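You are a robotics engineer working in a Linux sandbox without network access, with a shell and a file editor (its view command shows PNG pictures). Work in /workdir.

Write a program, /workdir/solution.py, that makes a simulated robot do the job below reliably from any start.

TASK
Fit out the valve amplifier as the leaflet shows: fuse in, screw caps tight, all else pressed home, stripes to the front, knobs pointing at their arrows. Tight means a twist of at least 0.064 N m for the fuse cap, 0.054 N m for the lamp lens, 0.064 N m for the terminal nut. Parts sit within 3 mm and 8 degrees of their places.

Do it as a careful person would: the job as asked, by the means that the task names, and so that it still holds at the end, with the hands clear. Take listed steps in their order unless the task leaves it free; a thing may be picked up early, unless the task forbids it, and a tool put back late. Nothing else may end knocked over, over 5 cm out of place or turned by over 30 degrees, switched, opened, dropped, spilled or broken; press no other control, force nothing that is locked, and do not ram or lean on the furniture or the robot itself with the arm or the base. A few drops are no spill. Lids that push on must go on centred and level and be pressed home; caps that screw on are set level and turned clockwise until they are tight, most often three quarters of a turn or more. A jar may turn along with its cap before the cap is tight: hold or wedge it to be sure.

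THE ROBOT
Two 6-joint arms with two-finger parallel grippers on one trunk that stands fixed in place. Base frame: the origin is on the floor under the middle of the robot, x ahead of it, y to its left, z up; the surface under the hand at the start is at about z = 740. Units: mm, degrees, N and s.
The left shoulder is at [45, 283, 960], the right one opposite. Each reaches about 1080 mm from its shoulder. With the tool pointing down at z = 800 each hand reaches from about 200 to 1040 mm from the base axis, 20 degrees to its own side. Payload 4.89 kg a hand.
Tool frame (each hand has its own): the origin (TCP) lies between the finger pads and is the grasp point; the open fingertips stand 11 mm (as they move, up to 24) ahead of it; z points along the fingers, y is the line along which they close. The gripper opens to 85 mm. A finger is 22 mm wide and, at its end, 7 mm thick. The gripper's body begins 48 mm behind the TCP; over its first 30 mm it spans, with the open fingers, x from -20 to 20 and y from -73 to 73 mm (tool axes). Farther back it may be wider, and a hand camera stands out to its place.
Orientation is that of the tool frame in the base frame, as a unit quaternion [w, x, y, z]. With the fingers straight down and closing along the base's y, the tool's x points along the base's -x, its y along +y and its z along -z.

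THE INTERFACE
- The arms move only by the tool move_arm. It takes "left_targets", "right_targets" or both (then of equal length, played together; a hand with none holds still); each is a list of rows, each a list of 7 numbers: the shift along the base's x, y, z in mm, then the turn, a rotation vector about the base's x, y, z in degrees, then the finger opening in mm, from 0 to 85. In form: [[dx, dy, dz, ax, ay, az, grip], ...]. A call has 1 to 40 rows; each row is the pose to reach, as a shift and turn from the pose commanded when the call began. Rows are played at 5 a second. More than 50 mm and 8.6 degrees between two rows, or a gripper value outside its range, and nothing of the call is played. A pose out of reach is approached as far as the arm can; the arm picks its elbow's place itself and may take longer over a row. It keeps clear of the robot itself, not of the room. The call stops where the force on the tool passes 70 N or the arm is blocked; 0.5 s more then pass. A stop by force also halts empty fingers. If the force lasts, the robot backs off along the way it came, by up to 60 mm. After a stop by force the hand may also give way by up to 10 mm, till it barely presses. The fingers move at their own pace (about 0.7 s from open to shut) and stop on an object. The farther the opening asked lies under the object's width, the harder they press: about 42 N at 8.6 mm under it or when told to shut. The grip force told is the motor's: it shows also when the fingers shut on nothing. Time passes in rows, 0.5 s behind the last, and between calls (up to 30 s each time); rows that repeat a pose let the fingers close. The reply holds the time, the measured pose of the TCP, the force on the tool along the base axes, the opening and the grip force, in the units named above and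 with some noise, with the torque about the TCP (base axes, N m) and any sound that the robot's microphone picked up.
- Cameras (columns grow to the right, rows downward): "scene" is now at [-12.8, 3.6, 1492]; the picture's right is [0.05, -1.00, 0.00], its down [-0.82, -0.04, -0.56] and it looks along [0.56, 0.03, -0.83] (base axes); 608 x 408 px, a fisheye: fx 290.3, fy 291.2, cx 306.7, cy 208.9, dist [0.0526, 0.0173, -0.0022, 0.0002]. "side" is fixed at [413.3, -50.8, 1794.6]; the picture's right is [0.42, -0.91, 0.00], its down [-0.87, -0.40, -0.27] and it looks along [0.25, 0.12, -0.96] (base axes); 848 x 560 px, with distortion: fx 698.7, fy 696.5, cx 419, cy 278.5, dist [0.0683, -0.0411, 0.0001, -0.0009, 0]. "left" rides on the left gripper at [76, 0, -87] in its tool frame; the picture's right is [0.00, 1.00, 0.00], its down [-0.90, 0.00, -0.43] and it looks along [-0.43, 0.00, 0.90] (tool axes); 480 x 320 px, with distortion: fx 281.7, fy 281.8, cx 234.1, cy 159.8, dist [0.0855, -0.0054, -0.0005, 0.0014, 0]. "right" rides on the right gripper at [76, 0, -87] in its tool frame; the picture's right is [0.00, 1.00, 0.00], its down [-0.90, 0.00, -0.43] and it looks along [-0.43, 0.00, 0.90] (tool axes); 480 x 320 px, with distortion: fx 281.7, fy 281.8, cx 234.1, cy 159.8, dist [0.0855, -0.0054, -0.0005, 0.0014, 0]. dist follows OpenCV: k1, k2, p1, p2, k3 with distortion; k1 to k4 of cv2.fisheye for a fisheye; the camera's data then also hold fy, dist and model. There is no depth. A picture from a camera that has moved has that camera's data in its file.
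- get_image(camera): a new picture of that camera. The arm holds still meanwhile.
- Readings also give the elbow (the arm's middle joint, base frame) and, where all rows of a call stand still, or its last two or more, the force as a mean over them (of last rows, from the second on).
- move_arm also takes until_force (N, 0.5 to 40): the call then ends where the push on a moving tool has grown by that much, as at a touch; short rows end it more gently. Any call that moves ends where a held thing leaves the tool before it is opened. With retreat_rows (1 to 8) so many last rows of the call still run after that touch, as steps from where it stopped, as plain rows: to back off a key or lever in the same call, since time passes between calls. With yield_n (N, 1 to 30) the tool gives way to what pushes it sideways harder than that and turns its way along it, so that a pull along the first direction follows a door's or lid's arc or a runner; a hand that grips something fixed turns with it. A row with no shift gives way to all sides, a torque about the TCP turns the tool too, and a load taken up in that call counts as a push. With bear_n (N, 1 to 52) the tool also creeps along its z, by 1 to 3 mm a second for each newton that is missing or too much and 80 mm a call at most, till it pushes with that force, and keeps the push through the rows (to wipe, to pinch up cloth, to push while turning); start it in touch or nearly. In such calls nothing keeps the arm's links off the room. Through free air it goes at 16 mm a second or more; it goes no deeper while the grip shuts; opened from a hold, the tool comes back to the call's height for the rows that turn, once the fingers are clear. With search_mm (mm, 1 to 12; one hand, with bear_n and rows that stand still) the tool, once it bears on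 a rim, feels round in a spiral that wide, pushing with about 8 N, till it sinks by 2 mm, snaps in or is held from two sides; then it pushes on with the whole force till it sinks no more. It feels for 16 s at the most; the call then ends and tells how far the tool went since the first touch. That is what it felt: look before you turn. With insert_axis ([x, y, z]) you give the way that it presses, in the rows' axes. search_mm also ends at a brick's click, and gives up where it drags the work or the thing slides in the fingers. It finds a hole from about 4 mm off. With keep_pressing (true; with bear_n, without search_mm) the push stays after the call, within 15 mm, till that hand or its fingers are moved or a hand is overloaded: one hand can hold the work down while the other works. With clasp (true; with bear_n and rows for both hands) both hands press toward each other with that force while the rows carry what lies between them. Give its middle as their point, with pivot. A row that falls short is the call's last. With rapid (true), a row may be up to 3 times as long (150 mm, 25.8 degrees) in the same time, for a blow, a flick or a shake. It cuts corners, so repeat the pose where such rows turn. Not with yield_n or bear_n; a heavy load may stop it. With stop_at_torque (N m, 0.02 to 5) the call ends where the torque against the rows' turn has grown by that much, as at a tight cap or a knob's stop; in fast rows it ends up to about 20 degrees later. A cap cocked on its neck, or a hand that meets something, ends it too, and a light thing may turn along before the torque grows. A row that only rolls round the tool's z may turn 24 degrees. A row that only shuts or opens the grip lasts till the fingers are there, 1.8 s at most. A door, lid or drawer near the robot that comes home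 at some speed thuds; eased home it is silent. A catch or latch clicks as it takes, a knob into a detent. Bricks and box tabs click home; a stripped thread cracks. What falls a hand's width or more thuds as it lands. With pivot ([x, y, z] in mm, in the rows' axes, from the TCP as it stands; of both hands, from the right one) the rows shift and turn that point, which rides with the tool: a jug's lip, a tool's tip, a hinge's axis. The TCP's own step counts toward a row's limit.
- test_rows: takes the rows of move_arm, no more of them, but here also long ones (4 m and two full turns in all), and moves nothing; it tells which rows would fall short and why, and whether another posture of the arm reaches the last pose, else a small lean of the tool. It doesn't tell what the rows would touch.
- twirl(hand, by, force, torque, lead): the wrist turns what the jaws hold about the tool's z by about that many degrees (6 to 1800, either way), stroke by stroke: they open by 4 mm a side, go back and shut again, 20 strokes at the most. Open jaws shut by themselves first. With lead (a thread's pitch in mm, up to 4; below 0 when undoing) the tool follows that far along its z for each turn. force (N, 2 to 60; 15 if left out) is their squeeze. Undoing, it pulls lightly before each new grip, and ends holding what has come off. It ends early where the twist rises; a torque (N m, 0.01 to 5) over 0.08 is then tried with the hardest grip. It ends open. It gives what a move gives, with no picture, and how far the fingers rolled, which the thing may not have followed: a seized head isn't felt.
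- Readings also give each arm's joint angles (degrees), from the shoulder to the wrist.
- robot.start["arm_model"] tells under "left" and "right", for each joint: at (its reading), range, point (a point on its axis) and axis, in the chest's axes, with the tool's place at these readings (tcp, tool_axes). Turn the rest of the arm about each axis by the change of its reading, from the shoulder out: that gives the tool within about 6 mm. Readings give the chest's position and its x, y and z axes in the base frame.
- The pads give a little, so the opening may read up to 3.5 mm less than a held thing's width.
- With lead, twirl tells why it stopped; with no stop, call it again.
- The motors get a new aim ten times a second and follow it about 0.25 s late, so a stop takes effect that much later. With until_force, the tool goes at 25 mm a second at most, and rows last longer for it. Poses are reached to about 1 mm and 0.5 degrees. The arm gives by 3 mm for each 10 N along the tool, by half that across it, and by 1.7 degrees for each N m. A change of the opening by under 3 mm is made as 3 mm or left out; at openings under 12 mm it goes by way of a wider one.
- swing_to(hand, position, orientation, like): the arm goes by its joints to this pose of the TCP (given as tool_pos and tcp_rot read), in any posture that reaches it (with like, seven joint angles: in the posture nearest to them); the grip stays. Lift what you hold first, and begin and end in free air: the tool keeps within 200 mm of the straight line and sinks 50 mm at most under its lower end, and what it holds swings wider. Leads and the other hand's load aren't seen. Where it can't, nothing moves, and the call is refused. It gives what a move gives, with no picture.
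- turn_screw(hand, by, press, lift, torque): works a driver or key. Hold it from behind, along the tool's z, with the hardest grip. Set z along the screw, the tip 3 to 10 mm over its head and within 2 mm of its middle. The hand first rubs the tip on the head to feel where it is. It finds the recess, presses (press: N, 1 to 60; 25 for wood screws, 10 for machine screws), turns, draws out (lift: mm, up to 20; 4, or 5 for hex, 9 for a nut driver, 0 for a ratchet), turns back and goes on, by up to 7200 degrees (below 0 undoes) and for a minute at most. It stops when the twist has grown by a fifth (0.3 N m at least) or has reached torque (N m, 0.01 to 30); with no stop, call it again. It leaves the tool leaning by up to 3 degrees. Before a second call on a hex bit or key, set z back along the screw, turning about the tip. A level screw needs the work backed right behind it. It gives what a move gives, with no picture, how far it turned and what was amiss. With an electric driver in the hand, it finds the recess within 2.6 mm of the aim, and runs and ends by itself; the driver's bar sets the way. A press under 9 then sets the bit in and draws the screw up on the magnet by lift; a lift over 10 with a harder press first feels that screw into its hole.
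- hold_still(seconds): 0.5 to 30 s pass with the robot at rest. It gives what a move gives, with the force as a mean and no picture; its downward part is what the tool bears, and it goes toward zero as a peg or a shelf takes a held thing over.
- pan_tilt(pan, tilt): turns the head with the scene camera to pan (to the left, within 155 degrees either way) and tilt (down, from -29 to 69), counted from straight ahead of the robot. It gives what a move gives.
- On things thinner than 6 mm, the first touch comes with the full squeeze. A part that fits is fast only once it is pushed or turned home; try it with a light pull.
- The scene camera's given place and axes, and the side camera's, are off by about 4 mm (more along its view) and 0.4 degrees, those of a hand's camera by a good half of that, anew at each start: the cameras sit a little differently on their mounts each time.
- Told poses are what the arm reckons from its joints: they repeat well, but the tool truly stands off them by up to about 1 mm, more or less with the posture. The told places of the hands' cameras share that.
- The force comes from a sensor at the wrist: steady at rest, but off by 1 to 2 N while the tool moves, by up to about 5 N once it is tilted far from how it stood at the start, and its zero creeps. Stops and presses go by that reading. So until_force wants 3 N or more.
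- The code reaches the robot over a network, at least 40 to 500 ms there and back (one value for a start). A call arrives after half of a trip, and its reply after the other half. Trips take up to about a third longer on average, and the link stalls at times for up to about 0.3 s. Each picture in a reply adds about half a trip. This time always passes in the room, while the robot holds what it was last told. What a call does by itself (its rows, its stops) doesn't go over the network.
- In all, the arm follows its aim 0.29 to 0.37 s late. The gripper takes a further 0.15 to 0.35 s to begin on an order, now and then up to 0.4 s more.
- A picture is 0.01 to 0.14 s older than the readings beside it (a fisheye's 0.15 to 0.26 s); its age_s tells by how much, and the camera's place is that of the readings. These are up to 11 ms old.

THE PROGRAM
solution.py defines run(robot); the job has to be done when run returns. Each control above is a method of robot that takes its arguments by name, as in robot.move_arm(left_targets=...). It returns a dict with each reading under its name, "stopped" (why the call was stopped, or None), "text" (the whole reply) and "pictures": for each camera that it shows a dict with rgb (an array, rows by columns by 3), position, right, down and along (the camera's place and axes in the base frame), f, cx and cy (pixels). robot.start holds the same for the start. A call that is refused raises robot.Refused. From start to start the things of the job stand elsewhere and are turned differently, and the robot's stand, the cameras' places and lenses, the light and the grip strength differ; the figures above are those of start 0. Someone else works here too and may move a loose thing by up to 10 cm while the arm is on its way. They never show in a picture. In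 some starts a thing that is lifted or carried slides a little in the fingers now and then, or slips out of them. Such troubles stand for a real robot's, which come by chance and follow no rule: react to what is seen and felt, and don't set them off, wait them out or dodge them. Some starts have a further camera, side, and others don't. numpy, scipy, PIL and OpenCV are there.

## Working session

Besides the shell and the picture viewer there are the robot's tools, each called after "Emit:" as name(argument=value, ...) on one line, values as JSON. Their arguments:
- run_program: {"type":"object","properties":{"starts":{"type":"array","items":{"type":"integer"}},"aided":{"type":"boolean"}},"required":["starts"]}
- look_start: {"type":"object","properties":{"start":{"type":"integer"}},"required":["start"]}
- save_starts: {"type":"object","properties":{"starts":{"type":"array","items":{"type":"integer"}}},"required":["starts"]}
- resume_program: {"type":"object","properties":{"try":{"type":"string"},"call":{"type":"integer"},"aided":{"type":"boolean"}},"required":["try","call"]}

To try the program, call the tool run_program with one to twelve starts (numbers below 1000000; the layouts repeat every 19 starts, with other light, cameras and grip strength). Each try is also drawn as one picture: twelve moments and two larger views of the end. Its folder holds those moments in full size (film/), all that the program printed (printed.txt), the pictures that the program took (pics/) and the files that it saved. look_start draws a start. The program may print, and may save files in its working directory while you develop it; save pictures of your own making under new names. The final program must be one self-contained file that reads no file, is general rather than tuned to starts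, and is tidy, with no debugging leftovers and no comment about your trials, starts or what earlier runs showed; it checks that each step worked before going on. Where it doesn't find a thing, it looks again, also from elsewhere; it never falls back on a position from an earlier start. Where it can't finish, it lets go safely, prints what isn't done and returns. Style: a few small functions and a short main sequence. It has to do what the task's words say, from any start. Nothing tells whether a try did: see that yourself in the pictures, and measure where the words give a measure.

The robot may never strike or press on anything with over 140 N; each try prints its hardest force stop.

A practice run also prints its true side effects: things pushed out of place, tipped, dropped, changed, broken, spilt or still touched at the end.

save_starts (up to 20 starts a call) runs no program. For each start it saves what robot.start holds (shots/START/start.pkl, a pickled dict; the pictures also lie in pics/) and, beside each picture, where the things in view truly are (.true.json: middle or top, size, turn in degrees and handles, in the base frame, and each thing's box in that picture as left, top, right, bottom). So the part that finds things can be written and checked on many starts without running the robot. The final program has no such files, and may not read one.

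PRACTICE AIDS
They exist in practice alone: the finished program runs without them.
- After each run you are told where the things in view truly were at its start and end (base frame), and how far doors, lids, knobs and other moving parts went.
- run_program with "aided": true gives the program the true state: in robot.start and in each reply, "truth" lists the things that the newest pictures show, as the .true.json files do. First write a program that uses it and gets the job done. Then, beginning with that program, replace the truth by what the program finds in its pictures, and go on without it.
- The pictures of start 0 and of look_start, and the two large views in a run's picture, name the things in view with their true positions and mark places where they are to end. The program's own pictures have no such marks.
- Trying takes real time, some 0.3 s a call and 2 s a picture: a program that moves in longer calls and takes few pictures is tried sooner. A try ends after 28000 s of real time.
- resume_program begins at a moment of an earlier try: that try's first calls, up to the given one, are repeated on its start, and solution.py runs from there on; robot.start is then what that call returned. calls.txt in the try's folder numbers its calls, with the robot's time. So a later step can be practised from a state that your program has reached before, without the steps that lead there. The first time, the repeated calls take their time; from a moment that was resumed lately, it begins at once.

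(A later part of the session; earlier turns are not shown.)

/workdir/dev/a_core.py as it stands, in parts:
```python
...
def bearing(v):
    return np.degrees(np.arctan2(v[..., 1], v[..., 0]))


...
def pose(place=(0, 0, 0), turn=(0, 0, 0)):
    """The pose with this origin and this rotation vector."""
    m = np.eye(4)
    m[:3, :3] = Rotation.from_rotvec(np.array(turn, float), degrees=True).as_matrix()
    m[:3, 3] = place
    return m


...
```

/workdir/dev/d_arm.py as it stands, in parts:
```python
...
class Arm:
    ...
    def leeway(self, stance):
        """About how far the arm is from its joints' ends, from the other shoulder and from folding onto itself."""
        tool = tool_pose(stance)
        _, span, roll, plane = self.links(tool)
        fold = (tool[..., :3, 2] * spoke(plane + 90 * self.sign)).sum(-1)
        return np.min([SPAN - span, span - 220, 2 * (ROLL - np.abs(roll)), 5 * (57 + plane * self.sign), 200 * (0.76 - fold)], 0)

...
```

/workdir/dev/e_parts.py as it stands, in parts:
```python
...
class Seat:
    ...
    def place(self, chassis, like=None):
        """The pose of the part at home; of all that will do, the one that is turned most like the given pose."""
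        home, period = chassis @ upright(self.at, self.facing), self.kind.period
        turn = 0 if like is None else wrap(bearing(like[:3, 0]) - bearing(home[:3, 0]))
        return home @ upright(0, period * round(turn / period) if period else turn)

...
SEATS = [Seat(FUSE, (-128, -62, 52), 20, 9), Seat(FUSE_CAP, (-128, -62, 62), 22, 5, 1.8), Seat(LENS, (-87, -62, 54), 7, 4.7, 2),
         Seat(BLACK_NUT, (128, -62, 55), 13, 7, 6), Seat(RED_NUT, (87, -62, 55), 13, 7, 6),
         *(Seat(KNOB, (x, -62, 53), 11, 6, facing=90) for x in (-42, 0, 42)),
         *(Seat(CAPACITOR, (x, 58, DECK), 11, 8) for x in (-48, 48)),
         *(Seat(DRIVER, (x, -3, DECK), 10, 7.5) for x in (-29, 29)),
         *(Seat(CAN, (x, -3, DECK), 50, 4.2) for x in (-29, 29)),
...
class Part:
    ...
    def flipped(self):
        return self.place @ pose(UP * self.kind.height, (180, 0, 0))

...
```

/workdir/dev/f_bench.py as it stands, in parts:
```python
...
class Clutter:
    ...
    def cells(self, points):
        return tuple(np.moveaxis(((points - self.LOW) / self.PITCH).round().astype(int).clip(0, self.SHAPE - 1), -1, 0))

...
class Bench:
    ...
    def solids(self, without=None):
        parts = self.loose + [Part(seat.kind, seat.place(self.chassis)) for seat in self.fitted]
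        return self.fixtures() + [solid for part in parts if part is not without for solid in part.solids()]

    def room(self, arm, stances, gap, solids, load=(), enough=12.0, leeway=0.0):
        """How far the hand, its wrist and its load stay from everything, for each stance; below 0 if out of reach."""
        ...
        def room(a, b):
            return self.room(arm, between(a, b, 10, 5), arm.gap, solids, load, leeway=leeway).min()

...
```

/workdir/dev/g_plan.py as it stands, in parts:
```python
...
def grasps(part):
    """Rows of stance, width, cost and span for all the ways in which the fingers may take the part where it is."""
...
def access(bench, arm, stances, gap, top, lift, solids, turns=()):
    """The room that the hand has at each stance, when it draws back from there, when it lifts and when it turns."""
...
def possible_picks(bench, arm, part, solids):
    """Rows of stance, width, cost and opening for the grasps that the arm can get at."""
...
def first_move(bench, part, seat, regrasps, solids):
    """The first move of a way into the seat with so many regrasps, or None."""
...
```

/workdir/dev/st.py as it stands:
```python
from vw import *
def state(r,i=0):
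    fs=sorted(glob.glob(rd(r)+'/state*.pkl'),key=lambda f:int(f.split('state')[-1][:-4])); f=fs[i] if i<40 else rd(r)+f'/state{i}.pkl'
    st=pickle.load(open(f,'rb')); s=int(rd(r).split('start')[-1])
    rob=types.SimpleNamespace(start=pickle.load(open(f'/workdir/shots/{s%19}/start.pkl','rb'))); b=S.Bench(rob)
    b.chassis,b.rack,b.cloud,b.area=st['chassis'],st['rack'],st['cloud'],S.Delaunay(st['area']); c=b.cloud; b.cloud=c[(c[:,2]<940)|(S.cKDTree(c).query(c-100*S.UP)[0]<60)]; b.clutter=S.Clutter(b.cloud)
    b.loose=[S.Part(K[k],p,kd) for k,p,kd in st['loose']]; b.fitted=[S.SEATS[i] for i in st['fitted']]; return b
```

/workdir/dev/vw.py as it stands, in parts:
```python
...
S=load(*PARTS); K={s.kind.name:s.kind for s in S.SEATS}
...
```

View /workdir/pics/a.png

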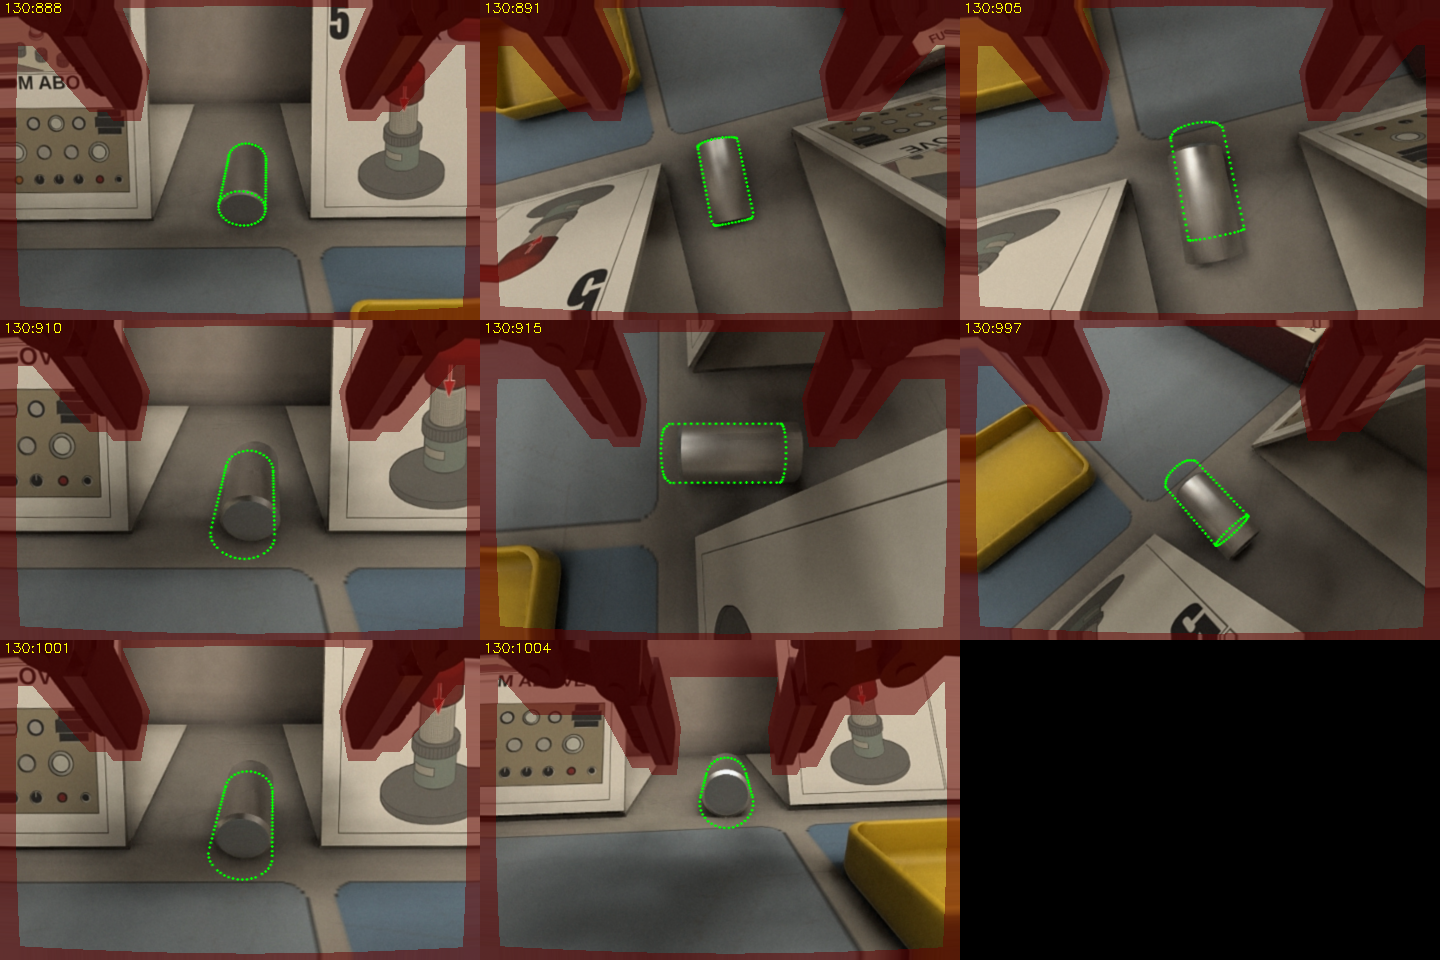

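```bash
cd /workdir/dev; cat t40.py; ls ../runs/031_start130/*.pkl; cat b_solid.py | sed -n 1,140p
```

```text
from st import *
import time
def plan(B):
    o=[]
    for seat in S.SEATS:
        if seat in B.fitted: continue
        tag=seat.kind.name.split()[-1][:3]+':'
        cands=[p for p in B.loose if p.kind is seat.kind]
        if not cands: o.append(tag+'NONE'); continue
        p=min(cands,key=lambda p:(p.lies,p.middle[0]))
        if FLIP and p.lies: p.place=p.flipped()
        for it in range(4):
            for d in range(3):
                mv=S.first_move(B,p,seat,d,B.solids(p))
                if mv: break
            if not mv: tag+=f'FAIL{p.middle[:2].round()}'; break
            if d or mv.cost>18.5 or abs(mv.pick[4])>0: tag+=f"{mv.arm.side[0]}{d}({mv.pick[4]:.0f},c{mv.cost:.0f}{',ax' if mv.width>45 else ''}{',sk' if p.lies and abs(S.wrap(mv.pick[3]-S.bearing(p.place[:3,2]),90))>5 else ''})"
            B.active=mv.arm
            if d==0: break
            p.keyed=p.keyed and not p.lies; p.place=mv.target
            if not p.lies and p.kind.mark and not p.keyed: p.place=p.place@S.pose(turn=(0,0,np.random.choice([90,-90]))); p.keyed=True
        B.loose.remove(p); B.fitted.append(seat)
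        if tag[-1]!=':': o.append(tag)
    return o
if __name__=='__main__':
  for r in sys.argv[1:]:
    for FLIP in (0,1):
        T=time.time(); print(r,*plan(state(r,0)),f'{time.time()-T:.0f}s',flush=True)
../runs/031_start130/state135.pkl
../runs/031_start130/state162.pkl
../runs/031_start130/state205.pkl
../runs/031_start130/state244.pkl
../runs/031_start130/state322.pkl
../runs/031_start130/state398.pkl
../runs/031_start130/state463.pkl
../runs/031_start130/state497.pkl
../runs/031_start130/state532.pkl
../runs/031_start130/state571.pkl
../runs/031_start130/state620.pkl
../runs/031_start130/state723.pkl
../runs/031_start130/state792.pkl
../runs/031_start130/state814.pkl
../runs/031_start130/state836.pkl
../runs/031_start130/state881.pkl
../runs/031_start130/state976.pkl
../runs/031_start130/views.pkl


# ---------------------------------------------------------------- solids and outlines

@dataclass
class Solid:
    """A box, or a cylinder round its z, given by its middle's pose and half its sizes."""
    at: np.ndarray
    half: np.ndarray
    round: bool = False

    def moved(self, by):
        return Solid(by @ self.at, self.half, self.round)

    def distance(self, points):
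        q = np.abs((points - self.at[:3, 3]) @ self.at[:3, :3])
        if self.round:
            q = np.stack([np.hypot(q[..., 0], q[..., 1]), q[..., 2]], -1) - self.half[1:]
        else:
            q = q - self.half
        return np.linalg.norm(np.maximum(q, 0), axis=-1) + np.minimum(q.max(-1), 0)

    def corners(self, margin=0.0):
        if self.round:
            local = np.vstack([spoke(np.arange(0, 360, 20)) + UP * z for z in (-1, 1)])
        else:
            local = np.array(list(product((-1, 0, 1), repeat=3)))
        return carry(self.at, local * (self.half + margin))

    def balls(self):
        """Spheres that about fill the solid, as rows of centre and radius."""
        radius = min(self.half.min(), 14)
        inner = np.array(list(product(*(np.linspace(radius - h, h - radius, int(np.ceil((h - radius) / (0.8 * radius))) + 1)
                                        for h in self.half))))
        if self.round:
            inner[:, :2] *= np.minimum(1, (self.half[0] - radius) / np.hypot(inner[:, :1] + 1e-9, inner[:, 1:2]))
        return np.c_[carry(self.at, inner), np.full(len(inner), radius)]


def box(low, high):
    return Solid(pose(np.add(low, high) / 2), np.abs(np.subtract(high, low)) / 2)


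def drum(radius, bottom, top, x=0.0, y=0.0):
    return Solid(pose((x, y, (bottom + top) / 2)), np.array([radius, radius, (top - bottom) / 2]), True)


def clearance(solids, points, radii=0.0, enough=40.0):
    """How far each sphere stays from the nearest solid, counted up to enough."""
    room = np.full(points.shape[:-1], float(enough))
    flat = points.reshape(-1, 3)
    bounds = box(flat.min(0), flat.max(0))
    for solid in solids:
        if bounds.distance(solid.at[:3, 3]) < np.linalg.norm(solid.half) + np.max(radii) + enough:
            room = np.minimum(room, solid.distance(points) - radii)
    return room


def arc(centre, radius, angles, shade=0):
    """Outline rows: point, direction, and whether the right side is brighter (1) or darker (-1)."""
    angles = np.asarray(angles, float)
    return np.c_[centre + radius * spoke(angles), spoke(angles + 90), np.full(len(angles), shade)]


def line(start, end, count, shade=0):
    way = np.subtract(end, start)
    share = (np.arange(count)[:, None] + 0.5) / count
    return np.c_[start + share * way, np.tile([*unit(way), shade], (count, 1))]


def polygon(corners, spacing, shade=0):
    ends = zip(corners, np.roll(corners, -1, 0))
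    return np.vstack([line(a, b, int(np.linalg.norm(b - a) / spacing) + 1, shade) for a, b in ends])


def rectangle(x, y, z):
    return np.array([(x, -y, z), (x, y, z), (-x, y, z), (-x, -y, z)], float)


def lathe_outline(profile, eye):
    """The rims and flanks that show from eye of a round thing, given as (radius, height) from below."""
    corners = np.array([(0, profile[0][1]), *profile, (0, profile[-1][1])], float)
    normals = unit(np.diff(corners, axis=0)[:, ::-1] * [1, -1])
    angles, toward, away = np.arange(5.0, 360, 10), bearing(eye), max(np.hypot(*eye[:2]), 1e-6)
    offsets = normals[:, 1] * eye[2] - (normals * corners[:-1]).sum(1)
    faces = normals[:, :1] * away * np.cos(np.radians(angles - toward)) + offsets[:, None] > 0
    rows = []
    for i, (radius, height) in enumerate(profile):
        sharp = normals[i] @ normals[i + 1] < 0.6
        rows.append(arc(UP * height, radius, angles[faces[i] | faces[i + 1] if sharp else faces[i] ^ faces[i + 1]]))
    for low, high, normal, offset in zip(corners[1:], corners[2:], normals[1:], offsets[1:]):
        count = int(min((high[1] - low[1]) * np.hypot(*unit(eye)[:2]) / 1.6, 18))
        if count and abs(offset) < normal[0] * away:
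            for side in np.array([-1, 1]) * np.degrees(np.arccos(-offset / normal[0] / away)):
                rows.append(line(*(r * spoke(toward + side) + UP * z for r, z in (low, high)), count))
    return np.vstack(rows)


# ---------------------------------------------------------------- seeing

MOUNT = pose((75.6, 0, -86.8), (0, -25.43, 0)) @ pose(turn=(0, 0, 90))
SHIFTS, TURNS = np.eye(6)[:3], np.eye(6)[3:]
SLIDING = np.array([SHIFTS[0], SHIFTS[1], TURNS[2]])


def fingertip(gap):
    """How far the fingertips stand ahead of the TCP."""
    return np.sqrt(57.5 ** 2 - (gap / 2 - 5.7) ** 2) - 33.3


def finger_solids(gap):
    tip = fingertip(gap)
    pieces = [(11, 0, 7.5, 0, 15), (11, 0, 14, 6, 42), (14, 0, 33, 40, 60), (19, -gap / 2, 66 - 0.4 * gap, 58, 85)]
    return [box((-x, side * (gap / 2 + inner), tip - back), (x, side * (gap / 2 + outer), tip - front))
            for side in (-1, 1) for x, inner, outer, front, back in pieces]


class View:
    """A hand camera's picture, freed of lens distortion, and where it was taken from."""

    def __init__(self, picture, arm):
        self.arm, self.gap = arm, arm.gap
        axes = np.array([picture["right"], picture["down"], picture["along"]]).T
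        self.tool = pose(arm.tool[:3, 3], Rotation.from_matrix(axes @ MOUNT[:3, :3].T).as_rotvec(degrees=True))
        self.lens = np.array([[picture["f"], 0, picture["cx"]], [0, picture["fy"], picture["cy"]], [0, 0, 1]])
        height, width = picture["rgb"].shape[:2]
        u, v = cv2.initUndistortRectifyMap(self.lens, np.array(picture["dist"], float), None, self.lens,
                                           (width, height), cv2.CV_32FC1)
        rgb = picture["rgb"].astype(np.float32)
        self.rgb = cv2.GaussianBlur(cv2.remap(rgb, u, v, cv2.INTER_CUBIC, borderMode=cv2.BORDER_REPLICATE), (0, 0), 0.5)
        self.grain = 1.0 + 2 * np.median(np.linalg.norm(np.diff(self.rgb, axis=1), axis=-1))
        self.frame = (u > 2) & (u < width - 3) & (v > 2) & (v < height - 3)
        self.frame &= ~self.cover([s.moved(self.tool) for s in finger_solids(self.gap)], 1.5)

    @property
    def camera(self):
        return self.tool @ self.arm.mount

    @property
    def eye(self):
```

```bash
cd /workdir/dev; cat > t61.py <<'E'
from st import *
B=state('31:130',976)
p=[p for p in B.loose if p.kind is S.CAN][0]; seat=S.SEATS[13]
sol=B.solids(p)
for dx in (0,-4,-8,-15):
  q=S.Part(p.kind,S.pose((dx,0,0))@p.place)
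  for arm in B.arms:
    r=S.possible_picks(B,arm,q,sol); print(dx,arm.side,len(r)); print(r[np.argsort(r[:,6])[:4]].round(1))
arm=B.arms[1]
rows=S.grasps(p)
for r in rows:
    if abs(r[4]) in (0,45,55) and r[6]<4.5:
        o=r[7]+7
        print(r.round(0), B.room(arm,r[None,:5],o,sol).round(1), S.access(B,arm,r[None,:5],o,p.top,p.lift,sol).round(1), arm.leeway(r[:5]).round())
# clutter top view
R=B.clutter.room; tops=(R==0).sum(2)
x0,y0,_=B.clutter.cells(p.middle)
for x in range(x0+24,x0-10,-1): print(200+7*x,' '.join('%2d'%t if t else ' .' for t in tops[x,y0+18:y0-18:-1]))
E
python t61.py
```

```text
0 left 0
[]
0 right 2
[[ 919.8 -229.2  767.3   85.9    0.    58.    12.7   72. ]
 [ 919.8 -229.2  767.3   85.9    0.    58.    16.7   65. ]]
-4 left 0
[]
-4 right 8
[[ 915.8 -229.2  767.3  265.9    0.    58.    12.5   72. ]
 [ 915.8 -229.2  767.3   85.9    0.    58.    12.5   72. ]
 [ 915.9 -228.1  767.2   85.9   -5.    58.    13.    72. ]
 [ 916.  -227.1  767.1   85.9  -10.    58.    15.7   72. ]]
-8 left 0
[]
-8 right 11
[[ 911.9 -228.1  767.2   85.9   -5.    58.     9.1   72. ]
 [ 912.  -227.1  767.1   85.9  -10.    58.    10.2   72. ]
 [ 911.8 -229.2  767.3   85.9    0.    58.    12.5   72. ]
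 [ 911.8 -229.2  767.3  265.9    0.    58.    12.5   72. ]]
-15 left 0
[]
-15 right 18
[[ 905.  -227.1  767.1   85.9  -10.    58.     8.1   72. ]
 [ 904.9 -228.1  767.2   85.9   -5.    58.     9.    72. ]
 [ 904.9 -228.1  767.2  265.9    5.    58.     9.3   72. ]
 [ 883.4 -227.7  769.9  355.9   25.    30.    11.7   37. ]]
[ 920. -229.  771.  176.    0.   30.    0.   30.] [-99.] [-99.] -14.0
[ 932. -230.  767.  176.   45.   30.    0.   30.] [-99.] [-99.] -167.0
[ 934. -230.  765.  176.   55.   30.    0.   30.] [-99.] [-99.] -208.0
[ 908. -228.  767.  176.  -45.   30.    0.   30.] [-99.] [-99.] -16.0
[ 906. -228.  765.  176.  -55.   30.    0.   30.] [-99.] [-99.] -18.0
[ 920. -229.  771.  356.    0.   30.    0.   30.] [-10.] [-10.] 40.0
[ 908. -228.  767.  356.   45.   30.    0.   30.] [-7.] [-7.] 128.0
[ 906. -228.  765.  356.   55.   30.    0.   30.] [-7.6] [-7.6] 122.0
[ 932. -230.  767.  356.  -45.   30.    0.   30.] [-99.] [-99.] -167.0
[ 934. -230.  765.  356.  -55.   30.    0.   30.] [-99.] [-99.] -208.0
[ 913. -229.  771.  176.    0.   30.    1.   30.] [-99.] [-99.] -14.0
[ 925. -230.  767.  176.   45.   30.    1.   30.] [-99.] [-99.] -160.0
[ 927. -230.  765.  176.   55.   30.    1.   30.] [-99.] [-99.] -202.0
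[ 901. -228.  767.  176.  -45.   30.    1.   30.] [-99.] [-99.] -16.0
[ 899. -228.  765.  176.  -55.   30.    1.   30.] [-99.] [-99.] -18.0
[ 913. -229.  771.  356.    0.   30.    1.   30.] [-7.] [-7.] 46.0
[ 901. -228.  767.  356.   45.   30.    1.   30.] [-7.] [-7.] 127.0
[ 899. -228.  765.  356.   55.   30.    1.   30.] [-7.6] [-7.6] 122.0
[ 925. -230.  767.  356.  -45.   30.    1.   30.] [-99.] [-99.] -160.0
[ 927. -230.  765.  356.  -55.   30.    1.   30.] [-99.] [-99.] -202.0
[ 927. -230.  771.  176.    0.   30.    1.   30.] [-99.] [-99.] -14.0
[ 939. -231.  767.  176.   45.   30.    1.   30.] [-99.] [-99.] -174.0
[ 941. -231.  765.  176.   55.   30.    1.   30.] [-99.] [-99.] -215.0
[ 915. -229.  767.  176.  -45.   30.    1.   30.] [-99.] [-99.] -16.0
[ 913. -229.  765.  176.  -55.   30.    1.   30.] [-99.] [-99.] -18.0
[ 927. -230.  771.  356.    0.   30.    1.   30.] [-13.5] [-13.5] 33.0
[ 915. -229.  767.  356.   45.   30.    1.   30.] [-7.] [-7.] 128.0
[ 913. -229.  765.  356.   55.   30.    1.   30.] [-7.6] [-7.6] 123.0
[ 939. -231.  767.  356.  -45.   30.    1.   30.] [-99.] [-99.] -174.0
[ 941. -231.  765.  356.  -55.   30.    1.   30.] [-99.] [-99.] -215.0
[ 905. -228.  771.  176.    0.   30.    2.   30.] [-99.] [-99.] -14.0
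[ 917. -229.  767.  176.   45.   30.    2.   30.] [-99.] [-99.] -153.0
[ 920. -229.  765.  176.   55.   30.    2.   30.] [-99.] [-99.] -194.0
[ 894. -227.  767.  176.  -45.   30.    2.   30.] [-99.] [-99.] -16.0
[ 891. -227.  765.  176.  -55.   30.    2.   30.] [-99.] [-99.] -18.0
[ 905. -228.  771.  356.    0.   30.    2.   30.] [-7.] [-7.] 54.0
[ 894. -227.  767.  356.   45.   30.    2.   30.] [0.] [0.] 127.0
[ 891. -227.  765.  356.   55.   30.    2.   30.] [-7.6] [-7.6] 122.0
[ 917. -229.  767.  356.  -45.   30.    2.   30.] [-99.] [-99.] -153.0
[ 920. -229.  765.  356.  -55.   30.    2.   30.] [-99.] [-99.] -194.0
[ 920. -229.  767.  266.    0.   58.    4.   58.] [-3.] [-3.] 40.0
[ 920. -229.  767.   86.    0.   58.    4.   58.] [4.] [4.] 40.0
1089 60 60 60 60 60 60 60 60 60 60 60 60 60 60 60 60 60 60 60 60 60 60 60 60 60 60 60 60 60 60 60 60 60 60 60 60
1082 60 60 60 60 60 60 60 60 60 60 60 60 60 60 60 60 60 60 60 60 60 60 60 60 60 60 60 60 60 60 60 60 60 60 60 60
1075 60 60 60 60 60 60 60 60 60 60 60 60 60 60 60 60 60 60 60 60 60 60 60 60 60 60 60 60 60 60 60 60 60 60 60 60
1068  4  4  4  4  4  4  4  4  4  4  4  4  4  4  4  4  4  4  4  4  4  4  4  4  4  4  4  4  4  4  4  4  4  4  4  4
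1061  4  4  4  4  4  4  4  4  4  4  4  4  4  4  4  4  4  4  4  4  4  4  4  4  4  4  4  4  4  4  4  4  4  4  4  4
1054  4  4  4  4  4  4  4  4  4  4  4  4  4  4  4  4  4  4  4  4  4  4  4  4 43  4  4  4  4  4  4  4  4  4  4  4
1047  4  4  4  4  4  4  4  4 42 42 42  4  4  4  4  4  4  4  4  4  4  4  4  4 42 42 42 42  4  4 42 42 42 42 42 42
1040  4  4  4  4  4  4  4  4 42 42 42  4  4  4  4  4  4  4  4  4  4  4  4 43 43 43 43 43 43 42 41 42 42 41 41 41
1033  .  . 34  .  .  .  .  . 36 36 36  .  .  .  .  .  .  .  .  .  .  . 35 38 38 38 38 38 38 38 38 38 38 36 36 36
1026 35 35 35 35 35 35 35 35 35 35 35  .  .  .  .  .  .  .  .  .  .  . 35 37 37 37 37 37 34  .  .  . 35 35 35 34
1019 34 34 34 34 34 34 34 34 34 34 34  .  .  .  .  .  .  .  .  .  .  . 33 33 33 34 34 34 33  .  .  .  . 34 34 34
1012 33 33 33 30 33 33 33 33 32 32 32  .  .  .  .  .  .  .  .  .  .  . 32 32 32 32  . 32  . 29 29 30  . 32 32 32
1005 32 32 32 29 29 29 29 29 29 31 31  .  .  .  .  .  .  .  .  .  .  . 31 31 31 31  .  . 28 29 29 29 29 29 29 29
998 28 28 28 28 28 28 28 28 28 28 28  .  .  .  .  .  .  .  .  .  .  . 30 27 27  .  . 26 28 28 28 28 30 28 28 28
991 27 27 27 27 27 27  . 27 27 27 26  .  .  .  .  .  .  .  .  .  .  . 26 26 26 26 26 26 26 26 26 26 26 26 26 26
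984  .  . 25 25 25 24 24 25 25 25 25  .  .  .  .  .  .  .  .  .  .  . 25 25 25 25 25 25 25 25 25 25 25 25 25 25
977  .  .  . 24 24 24 24 24 24 24 24  .  .  .  .  .  .  .  .  .  .  . 24 24 24 24 24 24 23 22 24 24  .  .  .  .
970 20 20 20 20  .  .  . 20 20 20 20  .  .  .  .  .  .  .  .  .  .  . 20 23 23 20 23 23 22 20 20  .  . 17  . 20
963 20 20 20 19 19 19 19 19 19 19 19  .  .  .  .  .  .  .  .  .  .  . 19 19 19 19 21 21 21  .  .  .  . 19 19 19
956 19 18 18 19 19 19 19 18 18 19 18 17  .  .  .  .  .  .  .  .  .  . 18 18 18 18 18 18 18 17  .  . 17 18 18 18
949 17 17 17 17 17 17 17 17 17 17 17 16  .  .  .  .  .  .  .  .  .  . 17 17 17 17 17 17 17 14 14 14 17 17 17 17
942 16 16 16 16 15 15 15 16 16 16 16  .  .  .  .  .  .  .  .  .  .  . 13 15 15 15 15  .  . 14 15 15 15 15 15 15
935 15 15 14 14 14 14 14 14 14 14 12  .  .  .  .  .  .  .  .  .  .  . 14 14 14 14 11  .  . 12 12 12 14 14 14 14
928 10 13 13 11 13 13 13 11 11 11 11  .  .  .  .  .  .  .  .  .  .  . 11 11 11 11 10  .  . 11 11 11 11 11 13 13
921  9  9 10 10 10 10 10 10 12 10 10  .  .  .  .  .  .  .  .  .  .  .  9  9  9  9  9  6  6  9  9 10 10 10 10 10
914  6  8  8  9  8  9  9  9 11  8  8  3  .  .  .  .  .  .  .  .  .  .  5  8  8  8  8  7  8  8  8  8  8  8  8  8
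907  7  7  7  7  7  7  7  7  7  7  7  .  .  .  .  .  .  .  .  .  .  .  4  7  7  7  7  7  7  7  7  7  7  7  7  7
900  .  .  .  .  5  5  6  5  5  4  4  3  .  .  .  .  .  .  .  .  .  .  5  5  6  5  .  .  6  6  5  5  4  3  5  6
893  .  .  .  .  .  .  .  .  4  4  .  .  .  .  .  .  .  .  .  .  .  .  .  .  .  .  .  .  .  .  .  5  5  5  5  5
886  .  .  .  .  .  .  .  .  3  3  3  .  .  .  .  .  .  .  .  .  .  .  .  .  .  .  .  .  .  .  .  .  .  .  .  .
879  .  .  .  .  .  .  .  .  .  .  .  .  .  .  .  .  .  .  .  .  .  .  .  .  .  .  .  .  .  .  .  .  .  .  .  .
872  .  .  .  .  .  .  .  .  .  .  .  .  .  .  .  .  .  .  .  .  .  .  .  .  .  .  .  .  .  .  .  .  .  .  .  .
865  .  .  .  .  .  .  .  .  .  .  .  .  .  .  .  .  .  .  .  .  .  .  .  .  .  .  .  .  .  .  .  .  .  .  .  .
858  .  .  .  .  .  .  .  .  .  .  .  .  .  .  .  .  .  .  .  .  .  .  .  .  .  .  .  .  .  .  .  .  .  .  .  .
```

```bash
cd /workdir/dev; cat > t61.py <<'E'
from st import *
B=state('31:130',976)
p=[p for p in B.loose if p.kind is S.CAN][0]; seat=S.SEATS[13]
sol=B.solids(p)
print(p.middle,S.bearing(p.place[:3,2]))
for dx,dy in ((0,0),(0,-1),(1,-1),(2,0),(4,0),(-4,0)):
 for fl in (0,1):
  q=S.Part(p.kind,S.pose((dx,dy,0))@(p.flipped() if fl else p.place))
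  print(dx,dy,fl,[len(S.possible_picks(B,a,q,sol)) for a in B.arms],[ (lambda m: m and (m.pick.round(),m.cost.round(1),m.target[:3,3].round()))(S.first_move(B,q,seat,d,sol)) for d in (1,2)])
E
python t61.py
```

```text
[ 919.82 -229.2   755.  ] 175.88479182218546
0 0 0 [0, 2] [None, (array([ 920., -229.,  767.,   86.,    0.]), np.float64(15.7), array([ 659., -172.,  755.]))]
0 0 1 [0, 2] [None, (array([ 920., -229.,  767.,   86.,    0.]), np.float64(15.7), array([ 601., -168.,  755.]))]
0 -1 0 [0, 0] [None, None]
0 -1 1 [0, 0] [None, None]
1 -1 0 [0, 0] [None, None]
1 -1 1 [0, 0] [None, None]
2 0 0 [0, 2] [None, (array([ 922., -229.,  767.,   86.,    0.]), np.float64(15.9), array([ 659., -172.,  755.]))]
2 0 1 [0, 2] [None, (array([ 922., -229.,  767.,   86.,    0.]), np.float64(15.9), array([ 601., -168.,  755.]))]
4 0 0 [0, 2] [None, (array([ 924., -229.,  767.,   86.,    0.]), np.float64(18.1), array([ 659., -172.,  755.]))]
4 0 1 [0, 2] [None, (array([ 924., -229.,  767.,   86.,    0.]), np.float64(18.1), array([ 601., -168.,  755.]))]
-4 0 0 [0, 8] [None, (array([ 916., -229.,  767.,  266.,    0.]), np.float64(15.5), array([ 659., -172.,  755.]))]
-4 0 1 [0, 8] [None, (array([ 916., -229.,  767.,   86.,    0.]), np.float64(15.5), array([ 659., -172.,  755.]))]
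```

```bash
cd /workdir; for f in $(grep -l "roll_out" runs/0[23]*/log.txt); do echo $f; grep -A3 " roll_out" $f | grep -v "pattern" | cut -c1-150| head -12; done
```

```text
runs/025_start40/log.txt
 587   1410   roll_out screening can [ 810.  -187.8  755. ] L52 q0.46 | err [-0.   0.2  0. ] yaw -127 tilt 90
 587   1410  TROUBLE no fingertip gets there ['run', 'fill', 'roll_out', 'fingertip_over']
 587   1410  last reply: taken
 587   1410  let_go 
--
 650   1497   roll_out screening can [ 809.9 -188.   755. ] L53 q0.45 | err [-0.1  0.   0. ] yaw -127 tilt 90
 650   1497  TROUBLE no fingertip gets there ['run', 'fill', 'roll_out', 'fingertip_over']
 650   1497  last reply: taken
 650   1497  let_go 
--
 709   1583   roll_out screening can [ 810. -188.  755.] L53 q0.48 | err [-0. -0.  0.] yaw -127 tilt 90
 709   1583  TROUBLE no fingertip gets there ['run', 'fill', 'roll_out', 'fingertip_over']
runs/025_start46/log.txt
 347   1098   roll_out capacitor [549.9 165.2 753.4] L-10 q0.64 | err [ 0.9  0.2 -0.6] yaw -100 tilt 90
 350   1110    sink -> 0.6 F3 [556.2 171.2 791.3  79.3   0.2] [-0.3, -0.5, 0.6]
 352   1115   find_bottom 
 361   1132    refit -> capacitor [547.5 153.9 753.4] L-11 q0.44 | err [ 0.5 -0.1  0.4] yaw -101 tilt 90 n175
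runs/027_start72/log.txt
 853   2075   roll_out capacitor [686.7 100.8 753.4] L162 q0.43 | err [-0.3  0.8 -0.6] yaw -120 tilt 90
 853   2075  TROUBLE no fingertip gets there ['run', 'fill', 'roll_out', 'fingertip_over']
 853   2075  last reply: taken
 853   2075  END real 1511 cpu 111
runs/029_start84/log.txt
 486   1338   roll_out capacitor [548.7 165.3 753.4] L-11 q0.59 | err [-0.3  0.3 -0.6] yaw -100 tilt 90
 489   1349    sink -> -0.3 F3 [555.5 172.  790.4  75.    0.2] [-0.7, -1.5, 0.1]
 491   1354   find_bottom 
 499   1371    refit -> capacitor [546.8 155.7 753.4] L-11 q0.48 | err [-0.2 -0.3 -0.6] yaw -101 tilt 90 n172
runs/030_start122/log.txt
 540   1510   roll_out capacitor [548.6 165.6 753.4] L-11 q0.58 | err [-0.4  0.6 -0.6] yaw -100 tilt 90
 543   1522    sink -> -0.0 F3 [554.6 171.9 790.7  74.7  -0.2] [0.7, -0.2, 1.2]
 545   1527   find_bottom 
 553   1543    refit -> capacitor [546.3 154.6 753.4] L-11 q0.52 | err [0.3 0.6 0.4] yaw -101 tilt 90 n175
runs/031_start130/log.txt
 891   2159   roll_out screening can [ 923.7 -227.2  755. ] L176 q0.48 | err [3.7 0.8 0. ] yaw -4 tilt 90
 897   2178    sink -> 0.6 F3 [ 931.6 -227.4  794.5  -75.    -0.1] [0.4, 0.8, 0.9]
 899   2183   find_bottom 
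 910   2205    refit -> screening can [ 911.6 -229.5  755. ] L176 q0.27 | err [-7.4  0.5  0. ] yaw -94 tilt 90 n142
--
 984   2323   roll_out screening can [ 919.7 -229.8  755. ] L175 q0.51 | err [0.7 0.2 0. ] yaw -95 tilt 90
 989   2336    sink -> 0.1 F3 [ 927.3 -230.8  794.   -75.     0.2] [-0.1, 0.5, 1.1]
 991   2341   find_bottom 
1001   2360    refit -> screening can [ 902.3 -228.6  755. ] L175 q0.26 | err [-15.7   1.4   0. ] yaw -95 tilt 90 n163
```

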